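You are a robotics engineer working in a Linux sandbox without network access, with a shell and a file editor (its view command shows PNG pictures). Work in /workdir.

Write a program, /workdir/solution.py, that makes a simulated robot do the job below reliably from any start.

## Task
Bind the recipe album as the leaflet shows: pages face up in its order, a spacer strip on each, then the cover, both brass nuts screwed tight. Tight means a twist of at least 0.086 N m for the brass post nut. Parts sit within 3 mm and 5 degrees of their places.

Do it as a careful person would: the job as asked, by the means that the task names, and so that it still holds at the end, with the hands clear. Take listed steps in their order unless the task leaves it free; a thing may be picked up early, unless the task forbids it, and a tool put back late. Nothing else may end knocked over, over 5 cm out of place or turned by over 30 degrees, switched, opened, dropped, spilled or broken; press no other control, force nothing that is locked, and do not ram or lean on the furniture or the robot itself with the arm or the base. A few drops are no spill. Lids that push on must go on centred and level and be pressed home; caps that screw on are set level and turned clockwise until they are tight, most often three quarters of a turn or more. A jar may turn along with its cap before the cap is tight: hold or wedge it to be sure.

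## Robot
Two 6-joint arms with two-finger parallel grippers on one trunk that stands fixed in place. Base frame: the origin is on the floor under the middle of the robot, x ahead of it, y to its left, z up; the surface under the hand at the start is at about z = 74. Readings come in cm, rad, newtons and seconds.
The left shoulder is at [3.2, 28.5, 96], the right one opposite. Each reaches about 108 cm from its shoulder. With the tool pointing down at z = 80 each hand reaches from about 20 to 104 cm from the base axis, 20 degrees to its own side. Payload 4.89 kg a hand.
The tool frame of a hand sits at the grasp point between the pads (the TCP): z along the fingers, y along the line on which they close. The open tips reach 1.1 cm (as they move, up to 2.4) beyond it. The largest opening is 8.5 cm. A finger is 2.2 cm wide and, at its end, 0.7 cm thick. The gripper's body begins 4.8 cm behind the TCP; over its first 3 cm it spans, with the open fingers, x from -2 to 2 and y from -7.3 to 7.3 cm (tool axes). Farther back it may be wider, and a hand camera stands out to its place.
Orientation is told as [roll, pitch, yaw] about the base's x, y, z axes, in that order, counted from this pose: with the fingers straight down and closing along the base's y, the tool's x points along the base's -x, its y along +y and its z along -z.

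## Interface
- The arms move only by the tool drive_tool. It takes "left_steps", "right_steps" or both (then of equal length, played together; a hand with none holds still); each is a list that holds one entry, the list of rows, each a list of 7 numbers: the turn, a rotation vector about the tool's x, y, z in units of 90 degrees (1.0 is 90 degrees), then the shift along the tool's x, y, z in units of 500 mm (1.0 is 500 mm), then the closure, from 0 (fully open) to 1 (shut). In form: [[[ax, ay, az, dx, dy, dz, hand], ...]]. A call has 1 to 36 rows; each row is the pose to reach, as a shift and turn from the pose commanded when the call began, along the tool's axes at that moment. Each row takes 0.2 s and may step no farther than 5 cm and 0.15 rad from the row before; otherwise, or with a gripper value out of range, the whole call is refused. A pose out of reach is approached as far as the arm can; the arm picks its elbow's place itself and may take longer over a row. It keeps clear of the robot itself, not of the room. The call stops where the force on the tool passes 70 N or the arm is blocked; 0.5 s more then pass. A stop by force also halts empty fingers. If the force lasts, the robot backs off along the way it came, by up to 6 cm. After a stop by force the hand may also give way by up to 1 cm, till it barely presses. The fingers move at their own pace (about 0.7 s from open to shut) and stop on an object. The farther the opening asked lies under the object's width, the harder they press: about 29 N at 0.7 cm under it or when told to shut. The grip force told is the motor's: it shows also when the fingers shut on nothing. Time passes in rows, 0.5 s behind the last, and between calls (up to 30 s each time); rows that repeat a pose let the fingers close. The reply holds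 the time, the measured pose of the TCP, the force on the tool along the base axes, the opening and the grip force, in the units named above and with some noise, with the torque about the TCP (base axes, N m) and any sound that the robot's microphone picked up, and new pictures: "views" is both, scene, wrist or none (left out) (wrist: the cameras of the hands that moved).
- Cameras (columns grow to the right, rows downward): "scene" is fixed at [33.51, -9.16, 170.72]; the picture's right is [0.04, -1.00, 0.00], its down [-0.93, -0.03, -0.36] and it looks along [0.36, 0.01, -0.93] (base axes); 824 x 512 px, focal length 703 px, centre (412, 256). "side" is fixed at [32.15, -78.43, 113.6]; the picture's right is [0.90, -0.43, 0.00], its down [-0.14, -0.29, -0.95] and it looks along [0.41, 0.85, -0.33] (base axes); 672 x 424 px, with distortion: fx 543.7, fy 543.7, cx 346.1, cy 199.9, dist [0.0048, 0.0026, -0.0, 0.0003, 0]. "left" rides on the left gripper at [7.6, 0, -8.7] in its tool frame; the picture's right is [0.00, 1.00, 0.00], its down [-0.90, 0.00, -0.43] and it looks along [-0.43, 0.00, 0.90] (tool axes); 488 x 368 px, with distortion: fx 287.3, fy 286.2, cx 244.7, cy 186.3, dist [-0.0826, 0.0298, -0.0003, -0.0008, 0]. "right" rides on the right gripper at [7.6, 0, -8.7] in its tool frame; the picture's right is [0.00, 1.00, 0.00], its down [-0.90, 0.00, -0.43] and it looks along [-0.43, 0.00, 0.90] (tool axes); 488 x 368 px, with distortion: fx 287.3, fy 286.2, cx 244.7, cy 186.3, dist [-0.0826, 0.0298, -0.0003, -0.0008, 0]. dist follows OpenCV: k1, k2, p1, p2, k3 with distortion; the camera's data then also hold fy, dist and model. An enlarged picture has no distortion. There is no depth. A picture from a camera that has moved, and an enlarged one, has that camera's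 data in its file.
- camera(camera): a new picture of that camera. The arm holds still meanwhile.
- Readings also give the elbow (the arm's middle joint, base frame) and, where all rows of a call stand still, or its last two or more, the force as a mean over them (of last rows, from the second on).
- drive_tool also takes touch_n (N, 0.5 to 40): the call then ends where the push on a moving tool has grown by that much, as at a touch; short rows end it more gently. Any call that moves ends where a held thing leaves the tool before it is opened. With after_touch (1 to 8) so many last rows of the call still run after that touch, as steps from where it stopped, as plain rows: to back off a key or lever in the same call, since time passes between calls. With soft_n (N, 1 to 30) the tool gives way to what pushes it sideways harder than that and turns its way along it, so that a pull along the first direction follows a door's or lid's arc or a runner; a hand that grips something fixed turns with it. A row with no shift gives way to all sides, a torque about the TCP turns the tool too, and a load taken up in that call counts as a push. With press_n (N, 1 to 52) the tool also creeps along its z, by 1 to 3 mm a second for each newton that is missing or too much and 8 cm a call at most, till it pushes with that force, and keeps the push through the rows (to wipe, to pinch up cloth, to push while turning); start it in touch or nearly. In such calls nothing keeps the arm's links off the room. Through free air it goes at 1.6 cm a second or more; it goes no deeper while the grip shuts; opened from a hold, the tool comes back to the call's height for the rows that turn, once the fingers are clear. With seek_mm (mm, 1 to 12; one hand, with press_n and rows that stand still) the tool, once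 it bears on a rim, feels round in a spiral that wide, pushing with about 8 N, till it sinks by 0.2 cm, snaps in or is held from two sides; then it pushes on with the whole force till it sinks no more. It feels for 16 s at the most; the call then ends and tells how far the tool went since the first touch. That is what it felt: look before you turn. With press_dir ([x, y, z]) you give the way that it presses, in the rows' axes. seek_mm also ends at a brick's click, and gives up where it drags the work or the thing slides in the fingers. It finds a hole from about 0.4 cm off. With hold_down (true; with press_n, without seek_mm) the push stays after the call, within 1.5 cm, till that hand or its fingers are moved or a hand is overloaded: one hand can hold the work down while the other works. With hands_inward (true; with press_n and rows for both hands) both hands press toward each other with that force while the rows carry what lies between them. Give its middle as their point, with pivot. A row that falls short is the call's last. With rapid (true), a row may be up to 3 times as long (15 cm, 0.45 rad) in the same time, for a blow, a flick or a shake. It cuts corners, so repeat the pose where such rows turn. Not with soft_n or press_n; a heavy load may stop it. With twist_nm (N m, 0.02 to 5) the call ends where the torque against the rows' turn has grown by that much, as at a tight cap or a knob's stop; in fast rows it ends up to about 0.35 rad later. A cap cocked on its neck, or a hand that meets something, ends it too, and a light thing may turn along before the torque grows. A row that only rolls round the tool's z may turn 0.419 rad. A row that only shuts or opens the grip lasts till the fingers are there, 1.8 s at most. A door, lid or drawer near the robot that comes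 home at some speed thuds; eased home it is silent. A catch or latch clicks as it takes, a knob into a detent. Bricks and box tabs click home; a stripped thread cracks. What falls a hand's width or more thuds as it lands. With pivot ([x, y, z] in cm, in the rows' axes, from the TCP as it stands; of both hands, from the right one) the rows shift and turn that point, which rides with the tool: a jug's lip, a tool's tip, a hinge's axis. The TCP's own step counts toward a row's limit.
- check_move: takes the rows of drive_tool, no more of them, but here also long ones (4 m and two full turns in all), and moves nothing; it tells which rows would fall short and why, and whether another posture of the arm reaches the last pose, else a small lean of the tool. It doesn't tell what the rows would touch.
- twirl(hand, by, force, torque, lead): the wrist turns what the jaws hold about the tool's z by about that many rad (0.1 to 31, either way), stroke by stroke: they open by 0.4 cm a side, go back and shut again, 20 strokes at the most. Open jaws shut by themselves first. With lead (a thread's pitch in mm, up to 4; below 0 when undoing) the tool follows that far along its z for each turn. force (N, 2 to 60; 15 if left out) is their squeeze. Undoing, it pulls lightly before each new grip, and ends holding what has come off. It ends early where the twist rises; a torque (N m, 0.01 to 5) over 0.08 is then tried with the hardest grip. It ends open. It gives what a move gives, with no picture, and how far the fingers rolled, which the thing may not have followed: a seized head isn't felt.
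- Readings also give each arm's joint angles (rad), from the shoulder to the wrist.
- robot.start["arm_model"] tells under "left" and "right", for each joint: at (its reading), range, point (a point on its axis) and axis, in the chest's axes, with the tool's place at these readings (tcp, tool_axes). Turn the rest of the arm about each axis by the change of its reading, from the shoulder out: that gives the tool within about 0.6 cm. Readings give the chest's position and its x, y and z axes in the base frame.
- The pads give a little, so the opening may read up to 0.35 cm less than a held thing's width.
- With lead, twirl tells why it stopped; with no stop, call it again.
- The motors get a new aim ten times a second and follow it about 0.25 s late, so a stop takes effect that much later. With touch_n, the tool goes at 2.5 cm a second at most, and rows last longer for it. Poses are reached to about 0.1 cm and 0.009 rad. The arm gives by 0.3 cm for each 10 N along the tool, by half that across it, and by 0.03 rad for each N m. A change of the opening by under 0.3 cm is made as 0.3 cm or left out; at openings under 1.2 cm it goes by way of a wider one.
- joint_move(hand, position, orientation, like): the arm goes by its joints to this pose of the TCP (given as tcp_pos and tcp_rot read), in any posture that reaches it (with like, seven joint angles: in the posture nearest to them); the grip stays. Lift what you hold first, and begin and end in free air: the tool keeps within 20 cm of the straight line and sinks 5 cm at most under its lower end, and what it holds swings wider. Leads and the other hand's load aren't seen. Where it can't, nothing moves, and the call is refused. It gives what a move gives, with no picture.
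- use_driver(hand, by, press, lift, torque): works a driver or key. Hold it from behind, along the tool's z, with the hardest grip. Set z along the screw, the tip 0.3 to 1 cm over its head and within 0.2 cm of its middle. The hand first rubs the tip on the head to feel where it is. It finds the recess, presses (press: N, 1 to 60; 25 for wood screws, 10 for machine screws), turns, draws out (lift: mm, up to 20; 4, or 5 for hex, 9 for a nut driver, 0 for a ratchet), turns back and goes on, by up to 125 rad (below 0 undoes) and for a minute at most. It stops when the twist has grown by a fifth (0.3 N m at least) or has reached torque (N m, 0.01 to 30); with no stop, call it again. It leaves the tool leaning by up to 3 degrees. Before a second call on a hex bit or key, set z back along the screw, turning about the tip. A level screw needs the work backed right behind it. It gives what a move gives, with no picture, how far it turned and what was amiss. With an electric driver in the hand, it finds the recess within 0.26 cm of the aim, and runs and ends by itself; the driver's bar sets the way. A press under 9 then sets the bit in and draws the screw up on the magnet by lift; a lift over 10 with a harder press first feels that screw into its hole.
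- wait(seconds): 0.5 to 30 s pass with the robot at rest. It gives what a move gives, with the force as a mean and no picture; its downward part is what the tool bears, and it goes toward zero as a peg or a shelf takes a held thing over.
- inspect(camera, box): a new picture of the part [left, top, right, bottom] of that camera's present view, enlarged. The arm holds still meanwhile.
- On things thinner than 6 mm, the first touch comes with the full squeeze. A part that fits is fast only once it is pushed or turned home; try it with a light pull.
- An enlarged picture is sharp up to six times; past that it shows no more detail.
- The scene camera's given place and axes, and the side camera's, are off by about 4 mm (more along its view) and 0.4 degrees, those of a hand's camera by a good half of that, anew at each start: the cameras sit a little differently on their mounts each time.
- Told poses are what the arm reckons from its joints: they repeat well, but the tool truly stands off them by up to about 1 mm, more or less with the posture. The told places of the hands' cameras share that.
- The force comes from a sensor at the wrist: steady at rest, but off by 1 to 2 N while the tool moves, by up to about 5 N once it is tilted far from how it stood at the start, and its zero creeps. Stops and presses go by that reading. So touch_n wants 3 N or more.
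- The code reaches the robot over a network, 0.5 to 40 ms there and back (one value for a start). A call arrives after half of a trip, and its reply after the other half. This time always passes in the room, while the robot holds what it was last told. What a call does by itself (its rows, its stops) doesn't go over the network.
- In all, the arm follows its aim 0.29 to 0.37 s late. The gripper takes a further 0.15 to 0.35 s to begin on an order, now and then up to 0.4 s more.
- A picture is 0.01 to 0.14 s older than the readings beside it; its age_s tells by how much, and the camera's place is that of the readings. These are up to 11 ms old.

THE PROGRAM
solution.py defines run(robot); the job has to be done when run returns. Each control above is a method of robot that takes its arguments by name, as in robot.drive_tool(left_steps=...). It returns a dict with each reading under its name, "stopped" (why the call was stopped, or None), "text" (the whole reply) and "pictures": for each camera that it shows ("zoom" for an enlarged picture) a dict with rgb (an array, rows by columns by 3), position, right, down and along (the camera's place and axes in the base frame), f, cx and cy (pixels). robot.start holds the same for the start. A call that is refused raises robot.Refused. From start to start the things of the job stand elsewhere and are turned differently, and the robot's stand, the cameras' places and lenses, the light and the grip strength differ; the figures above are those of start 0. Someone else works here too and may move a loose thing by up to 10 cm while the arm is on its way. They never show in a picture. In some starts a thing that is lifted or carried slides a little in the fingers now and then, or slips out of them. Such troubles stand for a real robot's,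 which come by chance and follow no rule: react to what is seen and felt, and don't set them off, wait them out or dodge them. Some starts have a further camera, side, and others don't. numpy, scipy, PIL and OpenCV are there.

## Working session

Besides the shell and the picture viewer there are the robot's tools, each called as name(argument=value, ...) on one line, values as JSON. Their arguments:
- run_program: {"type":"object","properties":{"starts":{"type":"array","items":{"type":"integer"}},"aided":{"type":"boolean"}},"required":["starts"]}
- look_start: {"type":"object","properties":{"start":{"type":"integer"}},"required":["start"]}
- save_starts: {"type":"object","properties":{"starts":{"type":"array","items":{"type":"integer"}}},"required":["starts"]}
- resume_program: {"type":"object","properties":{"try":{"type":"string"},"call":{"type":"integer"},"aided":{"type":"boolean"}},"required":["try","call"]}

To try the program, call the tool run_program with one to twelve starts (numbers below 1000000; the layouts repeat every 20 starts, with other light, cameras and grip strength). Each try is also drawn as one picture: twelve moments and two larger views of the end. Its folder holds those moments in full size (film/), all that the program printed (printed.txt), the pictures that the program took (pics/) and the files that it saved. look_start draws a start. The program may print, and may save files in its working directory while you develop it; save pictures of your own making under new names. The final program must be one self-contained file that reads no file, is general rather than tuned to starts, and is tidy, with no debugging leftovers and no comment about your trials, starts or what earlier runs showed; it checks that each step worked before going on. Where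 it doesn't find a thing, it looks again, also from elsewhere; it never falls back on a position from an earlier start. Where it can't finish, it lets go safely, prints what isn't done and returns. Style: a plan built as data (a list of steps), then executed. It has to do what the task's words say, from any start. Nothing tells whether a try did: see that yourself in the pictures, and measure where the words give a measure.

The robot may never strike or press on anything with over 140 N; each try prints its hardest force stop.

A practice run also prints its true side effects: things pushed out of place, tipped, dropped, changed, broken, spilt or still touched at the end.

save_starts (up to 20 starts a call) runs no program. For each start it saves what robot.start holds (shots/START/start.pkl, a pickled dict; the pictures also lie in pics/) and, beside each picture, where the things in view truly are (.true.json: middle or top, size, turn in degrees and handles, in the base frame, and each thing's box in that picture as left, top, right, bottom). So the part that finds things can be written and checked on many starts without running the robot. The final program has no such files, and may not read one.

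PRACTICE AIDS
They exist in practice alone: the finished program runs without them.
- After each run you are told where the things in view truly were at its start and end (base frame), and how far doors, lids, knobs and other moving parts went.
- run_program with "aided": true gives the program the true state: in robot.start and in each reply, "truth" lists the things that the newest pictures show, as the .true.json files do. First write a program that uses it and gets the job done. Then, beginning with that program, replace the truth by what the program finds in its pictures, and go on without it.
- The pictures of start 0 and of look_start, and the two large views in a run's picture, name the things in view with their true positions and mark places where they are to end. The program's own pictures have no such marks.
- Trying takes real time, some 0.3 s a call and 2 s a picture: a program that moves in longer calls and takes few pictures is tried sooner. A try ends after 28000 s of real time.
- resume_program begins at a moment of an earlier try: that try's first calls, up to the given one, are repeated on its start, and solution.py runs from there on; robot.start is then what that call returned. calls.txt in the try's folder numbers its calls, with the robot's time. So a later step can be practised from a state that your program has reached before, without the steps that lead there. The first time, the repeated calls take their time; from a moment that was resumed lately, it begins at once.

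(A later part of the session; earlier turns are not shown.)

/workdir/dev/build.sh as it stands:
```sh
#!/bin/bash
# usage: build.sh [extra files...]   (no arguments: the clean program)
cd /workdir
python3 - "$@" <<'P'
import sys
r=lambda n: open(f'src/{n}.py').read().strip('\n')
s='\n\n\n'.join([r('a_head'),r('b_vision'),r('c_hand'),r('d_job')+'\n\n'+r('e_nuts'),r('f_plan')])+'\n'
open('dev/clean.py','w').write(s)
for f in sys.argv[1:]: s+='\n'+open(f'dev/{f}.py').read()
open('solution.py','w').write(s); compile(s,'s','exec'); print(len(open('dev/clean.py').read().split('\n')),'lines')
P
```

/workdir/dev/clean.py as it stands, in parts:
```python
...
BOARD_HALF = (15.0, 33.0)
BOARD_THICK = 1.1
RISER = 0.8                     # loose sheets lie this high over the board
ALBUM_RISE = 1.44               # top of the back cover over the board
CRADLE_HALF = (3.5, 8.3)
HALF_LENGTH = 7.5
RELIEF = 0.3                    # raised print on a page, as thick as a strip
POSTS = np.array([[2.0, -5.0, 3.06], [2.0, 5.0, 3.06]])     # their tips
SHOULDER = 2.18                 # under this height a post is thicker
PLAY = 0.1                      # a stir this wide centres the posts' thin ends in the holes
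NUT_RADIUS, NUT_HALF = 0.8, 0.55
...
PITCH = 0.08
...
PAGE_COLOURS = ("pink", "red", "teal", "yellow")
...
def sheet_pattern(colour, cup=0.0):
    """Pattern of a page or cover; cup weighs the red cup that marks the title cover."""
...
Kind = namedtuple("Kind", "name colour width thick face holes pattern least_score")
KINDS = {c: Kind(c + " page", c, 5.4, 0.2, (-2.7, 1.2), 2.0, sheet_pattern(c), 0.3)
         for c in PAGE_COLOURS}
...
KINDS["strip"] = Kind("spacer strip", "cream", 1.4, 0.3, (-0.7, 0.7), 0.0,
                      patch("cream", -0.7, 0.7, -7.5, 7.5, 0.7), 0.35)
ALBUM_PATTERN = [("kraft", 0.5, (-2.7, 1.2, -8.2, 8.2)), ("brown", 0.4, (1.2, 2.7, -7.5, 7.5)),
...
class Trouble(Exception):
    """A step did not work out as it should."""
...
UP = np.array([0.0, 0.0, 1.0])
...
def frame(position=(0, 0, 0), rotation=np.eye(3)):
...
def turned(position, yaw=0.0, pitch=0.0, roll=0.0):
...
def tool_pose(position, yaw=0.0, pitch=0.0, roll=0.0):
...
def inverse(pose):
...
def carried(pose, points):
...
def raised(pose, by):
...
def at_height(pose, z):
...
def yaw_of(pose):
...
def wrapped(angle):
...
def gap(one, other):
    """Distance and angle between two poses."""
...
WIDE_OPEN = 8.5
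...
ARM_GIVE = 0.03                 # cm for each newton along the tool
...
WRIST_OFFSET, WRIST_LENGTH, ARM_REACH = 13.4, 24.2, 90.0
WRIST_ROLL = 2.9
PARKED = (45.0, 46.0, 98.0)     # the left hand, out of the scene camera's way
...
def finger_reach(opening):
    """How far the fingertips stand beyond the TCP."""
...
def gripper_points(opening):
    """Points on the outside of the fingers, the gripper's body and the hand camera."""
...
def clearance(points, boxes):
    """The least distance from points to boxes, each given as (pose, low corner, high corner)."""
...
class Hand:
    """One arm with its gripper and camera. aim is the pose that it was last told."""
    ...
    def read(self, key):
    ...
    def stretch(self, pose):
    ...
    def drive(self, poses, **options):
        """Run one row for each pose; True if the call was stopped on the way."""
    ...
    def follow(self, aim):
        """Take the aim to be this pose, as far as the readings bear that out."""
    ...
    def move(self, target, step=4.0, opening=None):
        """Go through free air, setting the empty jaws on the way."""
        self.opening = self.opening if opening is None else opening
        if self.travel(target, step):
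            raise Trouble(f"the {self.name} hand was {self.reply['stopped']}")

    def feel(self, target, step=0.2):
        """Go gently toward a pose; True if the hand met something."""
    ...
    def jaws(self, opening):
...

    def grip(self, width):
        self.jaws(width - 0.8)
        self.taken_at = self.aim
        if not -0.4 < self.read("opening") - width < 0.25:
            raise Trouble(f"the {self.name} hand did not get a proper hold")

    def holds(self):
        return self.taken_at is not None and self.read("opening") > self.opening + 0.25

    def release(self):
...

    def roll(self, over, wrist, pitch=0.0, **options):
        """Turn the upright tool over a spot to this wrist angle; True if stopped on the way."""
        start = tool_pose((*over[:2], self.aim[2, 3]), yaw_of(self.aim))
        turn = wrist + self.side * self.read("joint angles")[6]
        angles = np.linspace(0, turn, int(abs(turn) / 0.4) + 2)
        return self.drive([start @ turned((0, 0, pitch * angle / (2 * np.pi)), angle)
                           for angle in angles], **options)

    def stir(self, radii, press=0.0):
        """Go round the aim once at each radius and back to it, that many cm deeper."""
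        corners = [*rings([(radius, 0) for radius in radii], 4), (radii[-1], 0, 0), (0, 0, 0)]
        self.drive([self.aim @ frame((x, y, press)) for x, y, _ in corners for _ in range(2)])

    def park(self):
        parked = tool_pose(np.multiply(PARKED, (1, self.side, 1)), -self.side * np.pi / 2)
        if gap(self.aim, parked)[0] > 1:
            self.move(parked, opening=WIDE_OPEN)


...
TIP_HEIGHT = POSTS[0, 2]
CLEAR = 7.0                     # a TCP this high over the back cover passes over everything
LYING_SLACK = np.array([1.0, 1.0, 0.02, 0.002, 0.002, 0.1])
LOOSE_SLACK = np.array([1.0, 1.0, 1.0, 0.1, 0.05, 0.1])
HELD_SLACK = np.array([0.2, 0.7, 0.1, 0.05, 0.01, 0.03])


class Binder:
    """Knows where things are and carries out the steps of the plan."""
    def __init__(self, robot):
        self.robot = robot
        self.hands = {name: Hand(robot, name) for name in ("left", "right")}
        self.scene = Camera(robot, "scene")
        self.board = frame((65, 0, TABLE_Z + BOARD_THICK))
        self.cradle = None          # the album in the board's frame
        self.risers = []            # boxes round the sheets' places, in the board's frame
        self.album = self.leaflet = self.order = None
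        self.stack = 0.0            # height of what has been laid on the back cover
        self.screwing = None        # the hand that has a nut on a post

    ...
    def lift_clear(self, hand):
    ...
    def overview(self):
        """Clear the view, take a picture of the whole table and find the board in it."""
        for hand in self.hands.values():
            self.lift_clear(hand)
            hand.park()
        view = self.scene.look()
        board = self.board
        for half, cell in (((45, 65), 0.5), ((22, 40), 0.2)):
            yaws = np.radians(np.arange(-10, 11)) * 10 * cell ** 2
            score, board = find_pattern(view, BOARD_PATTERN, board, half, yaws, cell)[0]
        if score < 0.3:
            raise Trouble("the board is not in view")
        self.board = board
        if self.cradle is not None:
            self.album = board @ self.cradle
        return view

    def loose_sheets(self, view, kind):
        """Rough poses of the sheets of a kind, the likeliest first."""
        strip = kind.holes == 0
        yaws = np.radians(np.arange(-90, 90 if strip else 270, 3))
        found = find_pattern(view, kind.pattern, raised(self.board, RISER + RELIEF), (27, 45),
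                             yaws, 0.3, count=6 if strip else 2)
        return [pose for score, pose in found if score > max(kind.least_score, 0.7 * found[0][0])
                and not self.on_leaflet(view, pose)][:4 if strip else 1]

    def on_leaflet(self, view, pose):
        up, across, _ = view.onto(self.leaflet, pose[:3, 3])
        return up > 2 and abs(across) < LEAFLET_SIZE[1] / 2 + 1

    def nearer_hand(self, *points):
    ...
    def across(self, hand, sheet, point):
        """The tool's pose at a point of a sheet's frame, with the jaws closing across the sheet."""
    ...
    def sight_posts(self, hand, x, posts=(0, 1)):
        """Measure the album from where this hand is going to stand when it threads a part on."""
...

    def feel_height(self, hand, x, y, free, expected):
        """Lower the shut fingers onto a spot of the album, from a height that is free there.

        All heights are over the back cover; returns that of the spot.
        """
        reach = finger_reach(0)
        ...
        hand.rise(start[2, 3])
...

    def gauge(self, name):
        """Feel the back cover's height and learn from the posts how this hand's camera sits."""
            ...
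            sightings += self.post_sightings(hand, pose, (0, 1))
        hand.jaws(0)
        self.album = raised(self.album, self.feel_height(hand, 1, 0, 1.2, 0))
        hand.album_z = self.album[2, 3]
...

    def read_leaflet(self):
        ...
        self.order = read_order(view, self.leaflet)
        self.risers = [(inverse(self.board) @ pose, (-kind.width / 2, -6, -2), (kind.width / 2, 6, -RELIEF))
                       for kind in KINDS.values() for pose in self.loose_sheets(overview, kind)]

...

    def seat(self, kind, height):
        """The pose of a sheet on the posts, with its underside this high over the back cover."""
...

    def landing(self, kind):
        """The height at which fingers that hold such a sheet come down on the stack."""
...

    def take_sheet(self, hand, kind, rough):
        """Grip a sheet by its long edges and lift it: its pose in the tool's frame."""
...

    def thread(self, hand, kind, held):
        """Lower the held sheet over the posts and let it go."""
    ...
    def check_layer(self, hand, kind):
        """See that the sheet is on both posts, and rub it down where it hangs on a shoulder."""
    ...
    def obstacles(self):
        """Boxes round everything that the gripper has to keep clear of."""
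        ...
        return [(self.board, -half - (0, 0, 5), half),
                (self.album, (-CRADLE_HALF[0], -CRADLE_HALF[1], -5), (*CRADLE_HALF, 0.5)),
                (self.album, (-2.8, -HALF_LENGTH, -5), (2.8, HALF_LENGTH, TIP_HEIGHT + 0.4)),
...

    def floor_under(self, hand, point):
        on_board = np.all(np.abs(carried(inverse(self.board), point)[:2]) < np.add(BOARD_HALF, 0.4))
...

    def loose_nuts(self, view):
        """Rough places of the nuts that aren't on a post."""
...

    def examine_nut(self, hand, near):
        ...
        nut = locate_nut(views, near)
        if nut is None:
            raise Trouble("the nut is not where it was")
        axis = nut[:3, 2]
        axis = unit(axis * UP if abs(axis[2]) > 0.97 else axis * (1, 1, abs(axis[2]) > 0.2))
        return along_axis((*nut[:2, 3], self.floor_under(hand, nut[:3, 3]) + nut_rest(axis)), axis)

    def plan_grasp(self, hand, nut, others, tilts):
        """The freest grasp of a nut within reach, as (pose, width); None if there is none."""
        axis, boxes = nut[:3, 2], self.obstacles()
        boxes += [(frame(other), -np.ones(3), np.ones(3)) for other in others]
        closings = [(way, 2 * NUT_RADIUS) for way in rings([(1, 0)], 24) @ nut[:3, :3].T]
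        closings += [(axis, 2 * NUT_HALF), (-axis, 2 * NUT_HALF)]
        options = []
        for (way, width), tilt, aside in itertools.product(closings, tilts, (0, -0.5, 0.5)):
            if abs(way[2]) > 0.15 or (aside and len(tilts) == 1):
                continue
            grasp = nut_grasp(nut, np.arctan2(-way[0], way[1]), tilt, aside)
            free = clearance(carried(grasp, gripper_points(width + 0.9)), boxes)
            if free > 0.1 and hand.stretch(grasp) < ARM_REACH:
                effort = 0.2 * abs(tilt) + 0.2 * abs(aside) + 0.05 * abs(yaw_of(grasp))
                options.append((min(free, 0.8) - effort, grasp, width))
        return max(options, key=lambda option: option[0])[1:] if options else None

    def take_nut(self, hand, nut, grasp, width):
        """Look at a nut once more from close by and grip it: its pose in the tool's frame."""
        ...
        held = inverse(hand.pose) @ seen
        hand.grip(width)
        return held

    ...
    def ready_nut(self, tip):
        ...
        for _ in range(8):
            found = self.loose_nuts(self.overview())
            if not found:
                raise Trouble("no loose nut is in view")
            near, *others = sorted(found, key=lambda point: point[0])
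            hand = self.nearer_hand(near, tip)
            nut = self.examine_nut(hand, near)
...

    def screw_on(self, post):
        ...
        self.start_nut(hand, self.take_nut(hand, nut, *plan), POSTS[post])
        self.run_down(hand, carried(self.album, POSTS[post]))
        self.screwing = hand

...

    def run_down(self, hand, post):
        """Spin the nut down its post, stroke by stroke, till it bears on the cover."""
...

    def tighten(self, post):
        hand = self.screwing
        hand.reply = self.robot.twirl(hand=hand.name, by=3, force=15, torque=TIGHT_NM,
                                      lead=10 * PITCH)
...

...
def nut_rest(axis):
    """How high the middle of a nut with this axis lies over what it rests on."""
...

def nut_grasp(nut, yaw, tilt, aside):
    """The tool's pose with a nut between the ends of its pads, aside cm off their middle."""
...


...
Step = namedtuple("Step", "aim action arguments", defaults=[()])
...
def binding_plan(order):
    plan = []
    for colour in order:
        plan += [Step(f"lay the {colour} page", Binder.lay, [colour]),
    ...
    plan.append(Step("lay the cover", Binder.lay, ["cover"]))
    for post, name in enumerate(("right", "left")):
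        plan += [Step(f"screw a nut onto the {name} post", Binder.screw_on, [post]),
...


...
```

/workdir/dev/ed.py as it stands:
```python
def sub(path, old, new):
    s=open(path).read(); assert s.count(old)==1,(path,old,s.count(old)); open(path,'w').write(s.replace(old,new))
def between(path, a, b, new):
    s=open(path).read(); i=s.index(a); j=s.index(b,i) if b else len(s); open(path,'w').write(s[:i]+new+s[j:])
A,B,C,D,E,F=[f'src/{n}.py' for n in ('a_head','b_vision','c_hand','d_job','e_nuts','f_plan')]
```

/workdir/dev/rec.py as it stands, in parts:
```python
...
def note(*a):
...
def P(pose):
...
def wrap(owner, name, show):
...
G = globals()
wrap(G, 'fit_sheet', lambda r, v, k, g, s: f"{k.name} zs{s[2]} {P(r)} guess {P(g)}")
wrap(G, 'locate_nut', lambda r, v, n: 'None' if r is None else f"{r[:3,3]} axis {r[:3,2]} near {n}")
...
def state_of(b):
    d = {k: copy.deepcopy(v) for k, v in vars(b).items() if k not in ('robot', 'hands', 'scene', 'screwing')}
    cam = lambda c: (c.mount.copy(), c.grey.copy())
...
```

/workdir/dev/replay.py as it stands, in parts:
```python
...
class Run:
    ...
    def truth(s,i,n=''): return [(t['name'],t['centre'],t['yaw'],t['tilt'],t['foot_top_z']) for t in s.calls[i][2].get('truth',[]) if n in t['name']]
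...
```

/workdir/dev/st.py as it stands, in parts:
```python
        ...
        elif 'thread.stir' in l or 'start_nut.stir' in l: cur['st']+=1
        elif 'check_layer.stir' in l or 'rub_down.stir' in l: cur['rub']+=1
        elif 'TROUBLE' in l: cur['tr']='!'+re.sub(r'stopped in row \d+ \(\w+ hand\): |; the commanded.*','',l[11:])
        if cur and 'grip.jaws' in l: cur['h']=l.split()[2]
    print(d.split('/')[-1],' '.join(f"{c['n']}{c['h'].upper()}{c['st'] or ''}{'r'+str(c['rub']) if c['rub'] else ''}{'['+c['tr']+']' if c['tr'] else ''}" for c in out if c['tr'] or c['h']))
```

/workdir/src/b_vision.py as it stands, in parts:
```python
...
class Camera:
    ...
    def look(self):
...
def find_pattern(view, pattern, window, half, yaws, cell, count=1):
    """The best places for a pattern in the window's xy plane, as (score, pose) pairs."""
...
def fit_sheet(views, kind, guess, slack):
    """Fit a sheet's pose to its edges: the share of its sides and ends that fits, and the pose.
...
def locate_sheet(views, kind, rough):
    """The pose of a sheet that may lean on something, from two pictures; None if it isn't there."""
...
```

```bash
cd /workdir && grep 'start_nut.feel\|run_down\|grip.jaws\|refit\|fit_album' runs/016_start2/log.txt | sed 's/stopped in //; s/the commanded.*//; s/, /,/g; s/(.* hand): the//; s/ T\[[^]]*\]//' | cut -c1-130 | tail -25 | head -19; python3 - <<'P'
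import sys; sys.path.insert(0,'dev')
from replay import *
r=Run('016_start2')
print([(i,r.calls[i][0],r.truth(i,'back')[0][1]) for i in range(340,513,6) if r.truth(i,'back')])
P
```

```text
  #445 700.9 r grip.jaws p[38.43,0.37,76.69] r[0.0,-0.173,-1.575] F[-0.2,0.9,0.5] op 1.55 
    > fit_album [64.02 -8.76 76.47] r[ 0.  0. -0.] mount [-0.    0.05  0.04] r[ 0.1 -0.1 -0. ]
    > refit_nut [38.43 -0.68 74.47] guess [38.39 -0.66 74.48] share 0.85
  #474 743.2 r grip.jaws p[38.41,-0.66,76.51] r[-0.002,-0.004,0.002] F[-0.1,0.2,-0.1] op 1.55 
    > refit_nut [66.   -3.57 83.05] guess [66.03 -3.69 83.06] share 0.66
  #480 752.7 r start_nut.feel p[66.07,-3.91,81.76] r[0.0,0.002,1.574] F[0.7,-0.3,0.0] op 1.55 STOP row 12  force on the tool chang
  #481 756.5 r run_down.roll p[66.08,-3.89,81.69] r[0.0,-0.002,-2.522] F[0.0,-0.1,-0.2] op 1.55 
  #483 761.6 r run_down.roll p[66.06,-3.73,81.72] r[-0.002,-0.002,-3.002] F[0.2,-0.1,-0.2] op 2.48 
  #484 762.8 r grip.jaws p[66.05,-3.83,81.69] r[0.001,-0.002,-3.013] F[0.5,-3.2,0.3] op 1.55 
  #485 766.6 r run_down.roll p[66.04,-3.84,81.63] r[0.004,-0.002,-2.52] F[-0.3,-2.4,0.2] op 1.55 
  #487 771.6 r run_down.roll p[66.0,-3.7,81.64] r[0.002,-0.004,-3.002] F[0.0,0.0,-0.5] op 2.48 
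  #488 773.0 r grip.jaws p[66.01,-3.81,81.63] r[0.004,-0.006,-3.002] F[0.3,-2.7,-0.3] op 1.55 
  #489 777.6 r run_down.roll p[66.02,-3.81,81.56] r[0.0,-0.002,-2.527] F[0.0,-2.9,-0.1] op 1.55 
  #491 782.7 r run_down.roll p[66.0,-3.68,81.59] r[0.0,-0.004,-3.001] F[-0.2,0.1,-0.6] op 2.48 
  #492 783.9 r grip.jaws p[66.02,-3.76,81.59] r[0.0,-0.004,-3.001] F[0.1,-3.2,-0.1] op 1.55 
  #493 789.3 r run_down.roll p[66.0,-3.79,81.5] r[0.0,-0.005,-2.524] F[0.5,-2.7,0.4] op 1.55 
  #495 794.1 r run_down.roll p[66.05,-3.72,81.5] r[-0.004,-0.002,-2.999] F[-0.2,-0.5,-0.2] op 2.48 
  #496 795.5 r grip.jaws p[66.07,-3.76,81.49] r[-0.003,-0.002,-3.007] F[0.5,-2.5,0.0] op 1.58 
  #497 800.5 r run_down.roll p[66.06,-3.76,81.41] r[0.002,0.0,-2.52] F[0.5,-0.1,0.3] op 1.55 
[(340, 'drive_tool', [64.1, -8.9, 77.9]), (346, 'drive_tool', [64.1, -8.9, 77.9]), (352, 'drive_tool', [64.1, -8.9, 77.9]), (358, 'drive_tool', [64.1, -8.9, 77.9]), (364, 'drive_tool', [64.1, -8.8, 77.9]), (370, 'drive_tool', [64.1, -8.8, 77.9]), (376, 'drive_tool', [64.1, -8.8, 77.9]), (382, 'drive_tool', [64.0, -8.8, 77.9]), (388, 'camera', [64.0, -8.8, 77.9]), (394, 'drive_tool', [64.0, -8.8, 77.9]), (400, 'drive_tool', [64.0, -8.8, 77.9]), (406, 'drive_tool', [64.0, -8.8, 77.9]), (412, 'drive_tool', [64.0, -8.8, 77.9]), (418, 'inspect', [64.0, -8.8, 77.9]), (424, 'drive_tool', [64.0, -8.8, 77.9]), (430, 'drive_tool', [64.0, -8.8, 77.9]), (436, 'drive_tool', [64.0, -8.8, 77.9]), (442, 'inspect', [64.0, -8.8, 77.9]), (448, 'drive_tool', [64.0, -8.8, 77.9]), (454, 'drive_tool', [64.0, -8.8, 77.9]), (460, 'drive_tool', [64.0, -8.8, 77.9]), (466, 'inspect', [64.0, -8.8, 77.9]), (472, 'drive_tool', [64.0, -8.8, 77.9]), (478, 'inspect', [64.0, -8.8, 77.9]), (484, 'drive_tool', [64.0, -8.7, 77.9]), (490, 'drive_tool', [64.0,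 -8.7, 77.9]), (496, 'drive_tool', [64.0, -8.6, 77.9]), (502, 'drive_tool', [64.0, -8.6, 77.9]), (508, 'drive_tool', [64.0, -8.6, 77.9])]
```

```bash
cd /workdir && python3 - <<'P'
exec(open('dev/ed.py').read())
sub(A,'''RELIEF = 0.3                    # raised print on a page, as thick as a strip
''','''RELIEF = 0.3                    # raised print on a page, as thick as a strip
RELIEF_MIDDLE, RELIEF_WIDTH = -0.8, 3.3
''')
sub(A,'-7.5, 7.5, 0.7), 0.35)','-7.5, 7.5, 0.7), 0.18)')
sub(A,'sheet_pattern(c), 0.3)','sheet_pattern(c), 0.25)')
between(C,'    def roll(self','    def stir(self','''    def roll(self, wrist, pitch=0.0, **options):
        """Turn the upright tool to this wrist angle, giving way sideways; True if stopped."""
        give = ARM_GIVE * np.multiply(self.read("contact_force"), (1, 1, 0))
        start = tool_pose(self.aim[:3, 3] + give, yaw_of(self.aim))
        turn = wrist + self.side * self.read("joint angles")[6]
        angles = np.linspace(0, turn, int(abs(turn) / 0.4) + 2)
        return self.drive([start @ turned((0, 0, pitch * angle / (2 * np.pi)), angle)
                           for angle in angles], **options)

''')
between(C,'    def grip(self','    def holds(self','''    def grip(self, width, leeway=0.35):
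        self.jaws(width - leeway - 0.45)
        self.taken_at = self.aim
        if abs(self.read("opening") - width) > leeway:
            raise Trouble(f"the {self.name} hand did not get a proper hold")

''')
sub(C,'''            raise Trouble(f"the {self.name} hand was {self.reply['stopped']}")''','''            raise Trouble("the move was " + self.reply["stopped"].split(";")[0])''')
sub(C,'''    def park(self):
        parked = tool_pose(np.multiply(PARKED, (1, self.side, 1)), -self.side * np.pi / 2)
''','''    def park(self):
        parked = tool_pose(np.multiply(PARKED, (1, self.side, 1)), -self.side * np.pi / 2)
''')
sub(D,'''LOOSE_SLACK = np.array([1.0, 1.0, 1.0, 0.1, 0.05, 0.1])
HELD_SLACK = np.array([0.2, 0.7, 0.1, 0.05, 0.01, 0.03])
''','''HELD_SLACK = np.array([0.2, 0.7, 0.1, 0.05, 0.02, 0.03])
LAID_SLACK = np.array([0.3, 0.5, 0.5, 0.05, 0.025, 0.05])
''')
sub(D,'''        self.screwing = None ''','''        self.blanks = []            # places at which a closer look found nothing
        self.other_holds = itertools.cycle((0, 2.8, -2.8))      # along a sheet that has fallen
        self.screwing = None ''')
between(D,'    def loose_sheets(self','    def on_leaflet(self','''    def search(self, name, finder):
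        """What finder makes out in the overview, or else from a hand high over the board."""
        found = finder(self.overview())
        for hand in self.hands.values():
            if not found:
                hand.move(self.board @ tool_pose((-10, 14 * hand.side, 28)))
                found = finder(hand.camera.look())
                hand.park()
        if not found:
            raise Trouble(f"no {name} is in view")
        return found

    def doubts(self, point):
        return sum(np.linalg.norm(point - blank) < 2 for blank in self.blanks)

    def loose_sheets(self, view, kind, count):
        """Rough poses of up to that many sheets of a kind."""
        yaws = np.radians(np.arange(-90, 270 if kind.holes else 90, 3))
        found = find_pattern(view, kind.pattern, raised(self.board, RISER + RELIEF), (30, 45),
                             yaws, 0.3, count + 4)
        return [pose for score, pose in found
                if score > kind.least_score and not self.on_leaflet(view, pose)][:count]

''')
between(D,'        self.risers = [(inverse','    def seat(self','''        for kind in KINDS.values():
            low, high = (-kind.width / 2, -6, -2), (kind.width / 2, 6, -RELIEF)
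            for pose in self.loose_sheets(overview, kind, 1 if kind.holes else len(self.order)):
                self.risers.append((inverse(self.board) @ pose, low, high))

    # Laying the sheets

    def lay(self, name, loose=1):
        """Put a sheet on the posts; loose is how many of its kind are left."""
        kind = KINDS[name]
        found = self.search(kind.name,
                            lambda view: self.loose_sheets(view, kind, loose + len(self.blanks)))
        rough = min(found, key=lambda pose: (self.doubts(pose[:3, 3]), gap(pose, self.album)[0]))
        hand = self.nearer_hand(rough[:3, 3])
        held = self.take_sheet(hand, kind, self.examine_sheet(hand, kind, rough))
        self.thread(hand, kind, held)
        self.check_layer(hand, kind)
        self.working, self.blanks = hand, []

''')
P
grep -n "sight_posts\|screwing" src/*.py | cut -c1-120
```

```text
src/d_job.py:24:        self.screwing = None        # the hand that has a nut on a post
src/d_job.py:118:    def sight_posts(self, hand, x, posts=(0, 1)):
src/e_nuts.py:131:        self.sight_posts(hand, POSTS[post, 0], [post])
src/e_nuts.py:134:        self.screwing = hand
src/e_nuts.py:171:        hand = self.screwing
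src/e_nuts.py:180:        hand, top = self.screwing, self.stack + 2 * NUT_HALF
```

```bash
cd /workdir && python3 - <<'P'
exec(open('dev/ed.py').read())
sub(D,'''        self.screwing = None        # the hand that has a nut on a post''','''        self.working = None         # the hand that put the last part on''')
sub(D,'''        hand = self.nearer_hand(rough[:3, 3])
        held =''','''        hand = self.nearer_hand(rough[:3, 3])
        tips = np.abs(carried(inverse(rough) @ self.album, POSTS))
        if (tips[:, :2] - (kind.width / 2, HALF_LENGTH)).max(axis=1).min() > 1.5:
            self.sight_posts(hand, POSTS[0, 0] - kind.holes)
        held =''')
between(D,'    def take_sheet(self',None,'''    def examine_sheet(self, hand, kind, rough):
        """Look at a sheet from two sides: its pose."""
        views = []
        for x in (-np.copysign(7, rough[0, 0]), 0):
            hand.move(self.across(hand, rough, (x, 0, CLEAR + 1)), opening=WIDE_OPEN)
            views.append(hand.camera.look())
        sheet = locate_sheet(views, kind, rough)
        if sheet is None:
            self.blanks.append(rough[:3, 3])
            raise Trouble(f"the {kind.name} is not where it was")
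        for rise in (RISER, 0):
            top = self.floor_under(hand, sheet[:3, 3]) + rise + kind.thick
            if abs(sheet[2, 3] - top) < 0.25 and abs(sheet[2, :2]) @ (kind.width, 15) < 0.35:
                level = turned((*sheet[:2, 3], top), yaw_of(sheet))
                return fit_sheet(views[1:], kind, level, LYING_SLACK)[1]
        return sheet

    def take_sheet(self, hand, kind, sheet):
        """Grip a sheet and lift it: its pose in the tool's frame.

        It is held by its long edges; a page that isn't on its risers, by its raised print.
        """
        x, y, width, depth = 0, 0, kind.width, kind.thick + 0.25
        rise = sheet[2, 3] - kind.thick - self.floor_under(hand, sheet[:3, 3])
        if abs(rise - RISER) > 0.05 or sheet[2, 2] < np.cos(0.01):
            y = next(self.other_holds)
            if kind.colour in PAGE_COLOURS:
                x, width, depth = RELIEF_MIDDLE, RELIEF_WIDTH, 0.2
        grasp = self.across(hand, sheet, (x, y, finger_reach(width) - depth))
        hand.move(grasp @ frame((0, 0, -1.5)), step=2, opening=width + 1.0)
        if hand.feel(grasp, step=0.3):
            if gap(hand.pose, grasp)[0] > 0.45:
                raise Trouble(f"the fingers met something on the way to the {kind.name}")
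            hand.move(hand.aim @ frame((0, 0, 0.15)))
        hand.grip(width)
        held = inverse(hand.pose) @ sheet
        dip = abs(sheet[2, :2]) @ (kind.width / 2, HALF_LENGTH)
        hand.rise(hand.album_z + TIP_HEIGHT + 0.9 + finger_reach(width) + dip, step=1.5)
        return held

    def thread(self, hand, kind, held):
        """Lower the held sheet over the posts and let it go."""
        def lower_to(height):
            target = self.seat(kind, height) @ inverse(held)
            touched = hand.feel(target, step=0.15)
            return not touched or hand.pose[2, 3] < target[2, 3] + 0.1 or not hand.holds()

        above = self.seat(kind, TIP_HEIGHT + 0.9)
        beside = above @ frame((2.0 + kind.width / 2 + kind.holes, 5 * hand.side, 0))
        hand.move(at_height(beside @ inverse(held), hand.aim[2, 3]))
        share, sheet = fit_sheet([hand.camera.look()], kind, hand.pose @ held, HELD_SLACK)
        held = inverse(hand.pose) @ sheet
        if share < 0.55 or abs(held[0, 3]) > 3.4 or not hand.holds():
            raise Trouble(f"the {kind.name} has slipped")
        hand.move(above @ inverse(held), step=2)
        for radius in (PLAY, 2 * PLAY, 2 * PLAY, 3 * PLAY, None):
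            if lower_to(SHOULDER + 0.25):
                break
            if radius is None:
                raise Trouble(f"the {kind.name} did not go over the posts")
            hand.stir([radius], press=0.1)
        under = finger_reach(hand.read("opening")) - held[2, 3] - kind.thick
        for attempt in range(3):
            if not hand.holds():
                break
            if attempt:
                hand.move(self.seat(kind, SHOULDER + 0.25) @ inverse(held), step=0.3)
            hand.stir([PLAY])
            if lower_to(self.landing(kind) + max(under, 0)):
                break
        hand.release()

    def check_layer(self, hand, kind):
        """See that the sheet is on both posts; feel for it where the picture doesn't tell."""
        seat = self.seat(kind, self.stack)
        self.lift_clear(hand)
        hand.jaws(WIDE_OPEN)
        share, sheet = fit_sheet([hand.camera.look()], kind, seat, LAID_SLACK)
        if share > 0.35:
            holes = np.array([(kind.holes, y, 0) for y in POSTS[:, 1]])
            there = np.abs(carried(inverse(seat) @ sheet, holes) - holes)[:, 0].max() < 0.45
        else:
            there = self.feel_height(hand, POSTS[0, 0], 0, self.stack) > self.stack + 0.07
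        if not there:
            raise Trouble(f"the {kind.name} is not on the posts")

    def rub_down(self, name):
        """Feel beside both posts that the top sheet is down, and rub it down where it hangs."""
        hand, top = self.working, self.stack + KINDS[name].thick
        for press in (0.1, 0.2, 0.35, 0.35):
            seated = True
            for y in (-3.2, 3.2):
                if self.feel_height(hand, POSTS[0, 0], y, top) > top + 0.09:
                    hand.stir([2 * PLAY, PLAY], press)
                    seated = False
            if seated:
                self.stack = top
                return
        raise Trouble(f"the {KINDS[name].name} does not go down")
''')
between(D,'    def feel_height(self','    def gauge(self','''    def feel_height(self, hand, x, y, expected):
        """Lower the shut fingers onto a spot of the album: its height over the back cover."""
        reach = finger_reach(0)
        start, end = (self.across(hand, self.album, (x, y, height + reach))
                      for height in (max(expected, SHOULDER) + 1.2, expected - 1))
        hand.rise(start[2, 3])
        if hand.opening > 0:
            self.lift_clear(hand)
            hand.jaws(0)
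        hand.move(start)
        if not hand.feel(end):
            raise Trouble("the fingers did not meet the album")
        return hand.pose[2, 3] - reach - self.album[2, 3]

    def floor_under(self, hand, point):
        on_board = np.all(np.abs(carried(inverse(self.board), point)[:2]) < np.add(BOARD_HALF, 0.4))
        return hand.album_z - ALBUM_RISE - (0 if on_board else BOARD_THICK)

''')
sub(D,'''        hand.jaws(0)
        self.album = raised(self.album, self.feel_height(hand, 1, 0, 1.2, 0))''','''        self.album = raised(self.album, self.feel_height(hand, 1, 0, 0))''')
between(E,'    def floor_under(self','    def loose_nuts(self','')
between(E,'    def plan_grasp(self','    def take_nut(self','''    def plan_grasp(self, hand, nut, others, tilts):
        """The freest grasp of a nut within reach, as (pose, width); None if there is none."""
        axis, boxes = nut[:3, 2], self.obstacles()
        boxes += [(frame(other), -np.ones(3), np.ones(3)) for other in others]
        yaws = np.arctan2(axis[1], axis[0]) + np.radians(np.arange(0, 360, 15))
        asides = (0, -0.5, 0.5, -0.8, 0.8) if len(tilts) > 1 else (0,)
        options = []
        for yaw, tilt, aside in itertools.product(yaws, tilts, asides):
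            grasp = nut_grasp(nut, yaw, tilt, aside)
            width = 2 * nut_extent(axis, grasp[:3, 1])
            free = clearance(carried(grasp, gripper_points(width + 0.9)), boxes)
            if free > 0.1 and hand.stretch(grasp) < ARM_REACH:
                askew = abs(np.sin(2 * np.arccos(np.clip(axis @ grasp[:3, 1], -1, 1))))
                effort = 0.2 * abs(tilt) + 0.2 * abs(aside) + 0.05 * abs(wrapped(yaw)) + 0.5 * askew
                options.append((min(free, 0.8) - effort, grasp, width))
        return max(options, key=lambda option: option[0])[1:] if options else None

''')
sub(E,'        hand.grip(width)\n','        hand.grip(2 * NUT_RADIUS, leeway=0.6)\n')
s=open(E).read().replace('nut_rest(','nut_extent(').replace('self.screwing','self.working'); open(E,'w').write(s)
between(E,'def nut_extent(','def nut_grasp(','''def nut_extent(axis, way=UP):
    """How far a nut with this axis stands out from its middle in a direction."""
    return NUT_HALF * abs(axis @ way) + NUT_RADIUS * np.linalg.norm(np.cross(axis, way))


''')
sub(E,'''            found = self.loose_nuts(self.overview())
            if not found:
                raise Trouble("no loose nut is in view")
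            near, *others = sorted(found, key=lambda point: point[0])
''','''            found = self.search("loose nut", self.loose_nuts)
            near, *others = sorted(found, key=lambda point: (self.doubts(point), point[0]))
''')
sub(E,'''        if nut is None:
            raise''','''        if nut is None:
            self.blanks.append(near)
            raise''')
sub(E,'''        self.run_down(hand, carried(self.album, POSTS[post]))
        self.working = hand''','''        self.run_down(hand)
        self.working, self.blanks = hand, []''')
between(E,'    def run_down(self','    def tighten(self','''    def run_down(self, hand):
        """Spin the nut down its post in long strokes, till it begins to resist."""
        for stroke in range(8):
            if stroke:
                hand.release()
                hand.roll(-WRIST_ROLL)
                hand.grip(2 * NUT_RADIUS)
            if hand.roll(WRIST_ROLL, PITCH, twist_nm=0.09):
                return

''')
sub(E,'by=3, force=15','by=25, force=15')
sub(E,'''        self.lift_clear(hand)
        hand.jaws(0)
        if abs(self.feel_height(hand, *POSTS[post, :2], top + 1, top) - top) > 0.15:''','''        if abs(self.feel_height(hand, *POSTS[post, :2], top) - top) > 0.2:''')
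between(F,'    for colour in order:','    for post, name','''    for laid, colour in enumerate(order):
        plan += [Step(f"lay the {colour} page", Binder.lay, [colour]),
                 Step(f"seat the {colour} page", Binder.rub_down, [colour]),
                 Step(f"lay a strip on the {colour} page", Binder.lay, ["strip", len(order) - laid]),
                 Step(f"seat the strip on the {colour} page", Binder.rub_down, ["strip"])]
    plan += [Step("lay the cover", Binder.lay, ["cover"]),
             Step("seat the cover", Binder.rub_down, ["cover"])]
''')
sub('dev/rec.py','''f"{k.name} zs{s[2]} {P(r)} guess {P(g)}")''','''f"{k.name} zs{s[2]} {P(r[1])} guess {P(g)} share {r[0]:.2f}")
wrap(G, 'locate_sheet', lambda r, *a: P(r))''')
sub('dev/rec.py',"'scene', 'screwing')","'scene', 'working', 'other_holds')")
P
cat > dev/x3.py <<'P'
def dev_run(robot):
    h=Hand(robot,'left'); h.opening=0
    def T(): note('  T',[(t['centre'],t['tilt']) for t in h.reply['truth'] if 'strip' in t['name'] and t['centre'][0]>60],h.read('contact_force'))
    def at(x,y): 
        p=tool_pose((x,y,80.2),-np.pi/2); h.rise(80.2); h.move(p); h.feel(raised(p,-1.5)); note('RES',x,y,h.pose[2,3]-2.42-76.5)
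    for press in (0.2,0.35,0.5):
        for y in (-2.2,4.2):
            at(66.1,y); h.move(raised(h.aim,-press)); note('RES straight',press,h.read('contact_force')); 
    for press in (0.2,0.35):
        for y in (-2.2,4.2):
            at(66.1,y); h.stir([0.2,0.1],press); note('RES stir',press,h.read('contact_force'))
    at(66.1,1)
P
dev/build.sh rec x3
```

```text
1280 lines
```

resume_program(try="016_start15", call=104)

```text
start 15: the program ran to its end; ended at 227 s after 43 calls; force stops 0; side effects: ra strip0 is still touched; picture: runs/020_start15/film.png
truly, at the start (base frame, cm): red recipe page middle [72.7, 24.0, 76.1], turned -90.0 degrees; spacer strip middle [55.5, 1.0, 76.0], turned -90.0 degrees; yellow recipe page middle [72.7, -22.0, 76.1], turned -90.0 degrees; spacer strip middle [51.0, 1.0, 76.0], turned -90.0 degrees; teal recipe page middle [53.3, 24.0, 76.1], turned -90.0 degrees; spacer strip middle [55.5, -22.0, 76.0], turned -90.0 degrees; pink recipe page middle [63.0, 24.0, 76.1], turned -90.0 degrees; spacer strip middle [51.0, -22.0, 76.0], turned -90.0 degrees; album title cover middle [63.5, -22.0, 76.0], turned -90.0 degrees; brass post nut middle [79.6, 13.5, 74.8], turned -99.0 degrees; brass post nut middle [69.6, 2.8, 75.6], turned -6.0 degrees; album back cover middle [64.0, 1.0, 77.9], turned -90.0 degrees; grey project board middle [63.0, 1.0, 75.5], turned -90.0 degrees; album leaflet middle [91.9, -7.8, 87.3], turned -92.0 degrees
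truly, at the end (base frame, cm): red recipe page middle [64.0, 1.0, 76.8], turned -90.0 degrees; spacer strip middle [66.1, 1.0, 77.0], turned -90.0 degrees; yellow recipe page middle [72.7, -22.0, 76.1], turned -90.0 degrees; spacer strip middle [51.0, 1.0, 76.0], turned -90.0 degrees; teal recipe page middle [53.3, 24.0, 76.1], turned -90.0 degrees; spacer strip middle [55.5, -22.0, 76.0], turned -90.0 degrees; pink recipe page middle [63.0, 24.0, 76.1], turned -90.0 degrees; spacer strip middle [51.0, -22.0, 76.0], turned -90.0 degrees; album title cover middle [63.5, -22.0, 76.0], turned -90.0 degrees; brass post nut middle [79.6, 13.5, 74.8], turned -99.0 degrees; brass post nut middle [69.6, 2.8, 75.6], turned -6.0 degrees; album back cover middle [64.1, 1.0, 77.9], turned -90.0 degrees; grey project board middle [63.0, 1.0, 75.5], turned -90.0 degrees; album leaflet middle [91.9, -7.8, 87.3], turned -92.0 degrees
clock 227.2 real 162 calls 44
```

```bash
cd /workdir && grep 'RES' $(ls -d runs/*_start15 | tail -1)/log.txt
```

```text
RES 66.1 -2.2 0.7000000000000028
RES straight 0.2 [0.0, 0.2, 3.4]
RES 66.1 4.2 0.6799999999999926
RES straight 0.2 [0.3, -0.1, 3.3]
RES 66.1 -2.2 0.6899999999999977
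RES straight 0.35 [-0.9, 0.8, 6.2]
RES 66.1 4.2 0.7099999999999937
RES straight 0.35 [-1.3, 0.5, 5.7]
RES 66.1 -2.2 0.6799999999999926
RES straight 0.5 [-1.7, 1.1, 8.8]
RES 66.1 4.2 0.7099999999999937
RES straight 0.5 [-2.0, 0.8, 8.8]
RES 66.1 -2.2 0.6799999999999926
RES stir 0.2 [-1.0, -0.1, 4.4]
RES 66.1 4.2 0.6899999999999977
RES stir 0.2 [-1.9, -0.8, 4.4]
RES 66.1 -2.2 0.6799999999999926
RES stir 0.35 [-2.4, -0.4, 6.4]
RES 66.1 4.2 0.7099999999999937
RES stir 0.35 [-2.5, -0.6, 5.7]
RES 66.1 1 0.6899999999999977
```

```bash
cd /workdir && cat > dev/x3.py <<'P'
def dev_run(robot):
    h=Hand(robot,'left'); h.opening=0
    def T(): note('RES  T',[(t['centre'],t['tilt']) for t in robot.camera(camera='left')['truth'] if ('strip' in t['name'] or 'back' in t['name'] or 'proj' in t['name']) and t['centre'][0]>60],h.read('contact_force'))
    def at(x,y): 
        p=tool_pose((x,y,82.5),-np.pi/2); h.rise(82.5); h.move(p,opening=0); h.feel(raised(p,-3.8)); note('RES',x,y,h.pose[2,3]-2.42-76.5)
    for y in (-4,6):
        p=tool_pose((66.1,y+0.03,82.5),-np.pi/2); h.rise(82.5); h.move(p,opening=1.8); h.move(raised(p,-1.4)); h.grip(0.5,0.3) if 0 else h.jaws(0); note('RES op',h.read('opening'))
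        h.stir([0.15]); h.jaws(1.8); h.rise(82.5); h.jaws(6); T()
    at(66.1,-2.2); at(66.1,4.2); h.rise(85)
P
dev/build.sh rec x3
```

```text
1280 lines
```

resume_program(try="016_start15", call=104, aided=true)

```text
start 15: the program ran to its end; ended at 196 s after 23 calls; force stops 0; side effects: none; picture: runs/021_start15/film.png
truly, at the start (base frame, cm): red recipe page middle [72.7, 24.0, 76.1], turned -90.0 degrees; spacer strip middle [55.5, 1.0, 76.0], turned -90.0 degrees; yellow recipe page middle [72.7, -22.0, 76.1], turned -90.0 degrees; spacer strip middle [51.0, 1.0, 76.0], turned -90.0 degrees; teal recipe page middle [53.3, 24.0, 76.1], turned -90.0 degrees; spacer strip middle [55.5, -22.0, 76.0], turned -90.0 degrees; pink recipe page middle [63.0, 24.0, 76.1], turned -90.0 degrees; spacer strip middle [51.0, -22.0, 76.0], turned -90.0 degrees; album title cover middle [63.5, -22.0, 76.0], turned -90.0 degrees; brass post nut middle [79.6, 13.5, 74.8], turned -99.0 degrees; brass post nut middle [69.6, 2.8, 75.6], turned -6.0 degrees; album back cover middle [64.0, 1.0, 77.9], turned -90.0 degrees; grey project board middle [63.0, 1.0, 75.5], turned -90.0 degrees; album leaflet middle [91.9, -7.8, 87.3], turned -92.0 degrees
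truly, at the end (base frame, cm): red recipe page middle [64.1, 1.1, 76.8], turned -90.0 degrees; spacer strip middle [66.1, 1.1, 76.9], turned -90.0 degrees; yellow recipe page middle [72.7, -22.0, 76.1], turned -90.0 degrees; spacer strip middle [51.0, 1.0, 76.0], turned -90.0 degrees; teal recipe page middle [53.3, 24.0, 76.1], turned -90.0 degrees; spacer strip middle [55.5, -22.0, 76.0], turned -90.0 degrees; pink recipe page middle [63.0, 24.0, 76.1], turned -90.0 degrees; spacer strip middle [51.0, -22.0, 76.0], turned -90.0 degrees; album title cover middle [63.5, -22.0, 76.0], turned -90.0 degrees; brass post nut middle [79.6, 13.5, 74.8], turned -99.0 degrees; brass post nut middle [69.6, 2.8, 75.6], turned -6.0 degrees; album back cover middle [64.1, 1.1, 77.9], turned -90.0 degrees; grey project board middle [63.0, 1.0, 75.5], turned -90.0 degrees; album leaflet middle [91.9, -7.8, 87.3], turned -92.0 degrees
clock 196.3 real 57 calls 24
```

```bash
cd /workdir && grep 'RES' $(ls -d runs/*_start15 | tail -1)/log.txt
```

```text
RES op 0.44
RES  T [([66.1, 1.0, 76.9], 0), ([64.1, 1.0, 77.9], 0), ([63.0, 1.0, 75.5], 0)] [1.3, 0.0, -0.5]
RES op 0.44
RES  T [([66.1, 1.1, 76.9], 0), ([64.1, 1.1, 77.9], 0), ([63.0, 1.0, 75.5], 0)] [0.8, -0.4, -0.9]
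RES 66.1 -2.2 0.46999999999999886
RES 66.1 4.2 0.4899999999999949
```

```bash
cd /workdir && python3 - <<'P'
exec(open('dev/ed.py').read())
between(D,'    def rub_down(self',None,'''    def jog(self, hand, tip):
        """Shift the album about in its cradle by a post, so that nothing rests on the walls."""
        pinch = self.across(hand, self.album, tip + UP * (finger_reach(0) - 0.9))
        hand.rise(pinch[2, 3] + 1.5)
        hand.move(raised(pinch, 1.5), opening=1.8)
        hand.feel(pinch, step=0.4)
        hand.jaws(0)
        hand.stir([1.5 * PLAY])
        hand.jaws(1.8)

    def settle(self, name):
        """Feel beside both posts that the top sheet is down, and free it where it hangs."""
        hand, top = self.working, self.stack + KINDS[name].thick
        for _ in range(3):
            seated = True
            for tip in POSTS:
                height = self.feel_height(hand, tip[0], 0.64 * tip[1], top)
                if height > top + 0.1:
                    seated = False
                    hand.stir([2 * PLAY, PLAY], press=0.15)
                    if height < CRADLE_TOP + 0.6:
                        self.jog(hand, tip)
            if seated:
                self.stack = top
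                return
        raise Trouble(f"the {KINDS[name].name} does not go down")
''')
sub(A,'CRADLE_HALF = (3.5, 8.3)\n','CRADLE_HALF = (3.5, 8.3)\nCRADLE_TOP = 0.5                # over the back cover\n')
sub(E,'(*CRADLE_HALF, 0.5)','(*CRADLE_HALF, CRADLE_TOP)')
s=open(F).read().replace('rub_down','settle'); open(F,'w').write(s)
P
cat > dev/drop.py <<'P'
ATTEMPTS = 5
DROP = dict(armed=False, done=set(), rng=None, what=('lay', 'screw a'))
_drive = Hand.drive
def drive(self, poses, **o):
    if DROP['armed'] and self.holds() and np.linalg.norm((poses[-1] - self.aim)[:2, 3]) > 4:
        DROP['armed'] = False
        k = DROP['rng'].integers(0, max(len(poses) - 1, 1))
        steps = [inverse(self.aim) @ pose for pose in poses]
        rows = [[*Rotation.from_matrix(s[:3, :3]).as_rotvec() / (np.pi / 2), *s[:3, 3] / 50, 1 - (self.opening + 2.2 * (i >= k)) / WIDE_OPEN] for i, s in enumerate(steps)]
        self.reply = self.robot.drive_tool(**{self.name + '_steps': [np.array(rows).tolist()]}); self.follow(poses[-1])
        _drive(self, [self.aim]); note('DROPPED at row', k, 'of', len(poses))
        raise Trouble('DROP')
    return _drive(self, poses, **o)
Hand.drive = drive
def dev_plan(plan):
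    def arm(step):
        def action(b, *a):
            if DROP['rng'] is None: DROP['rng'] = np.random.default_rng(int(b.robot.start['pictures']['scene']['rgb'].sum()))
            if step.aim not in DROP['done']: DROP['done'].add(step.aim); DROP['armed'] = True
            return step.action(b, *a)
        return step._replace(action=action)
    return [arm(s) if s.aim.startswith(DROP['what']) else s for s in dev_filter(plan)]
def dev_filter(plan): return plan
def print(*a):
    note('PRINT', *a)
    if not str(a[0]).startswith('Trying'): __import__('builtins').print(*[str(x)[:70] for x in a])
P
echo "def dev_filter(plan): return [s for s in plan if 'nut' not in s.aim and 'check' not in s.aim]" > dev/f_sheets.py
sed -i "s/'rub_down.stir'/'settle.stir'/; s/if c\['tr'\] or c\['h'\]/if c['tr'] or c['h'] or c['rub']/" dev/st.py
dev/build.sh rec drop f_sheets; python3 -m pyflakes dev/clean.py 2>&1 | head
```

```text
1294 lines
python3.13: No module named pyflakes
```

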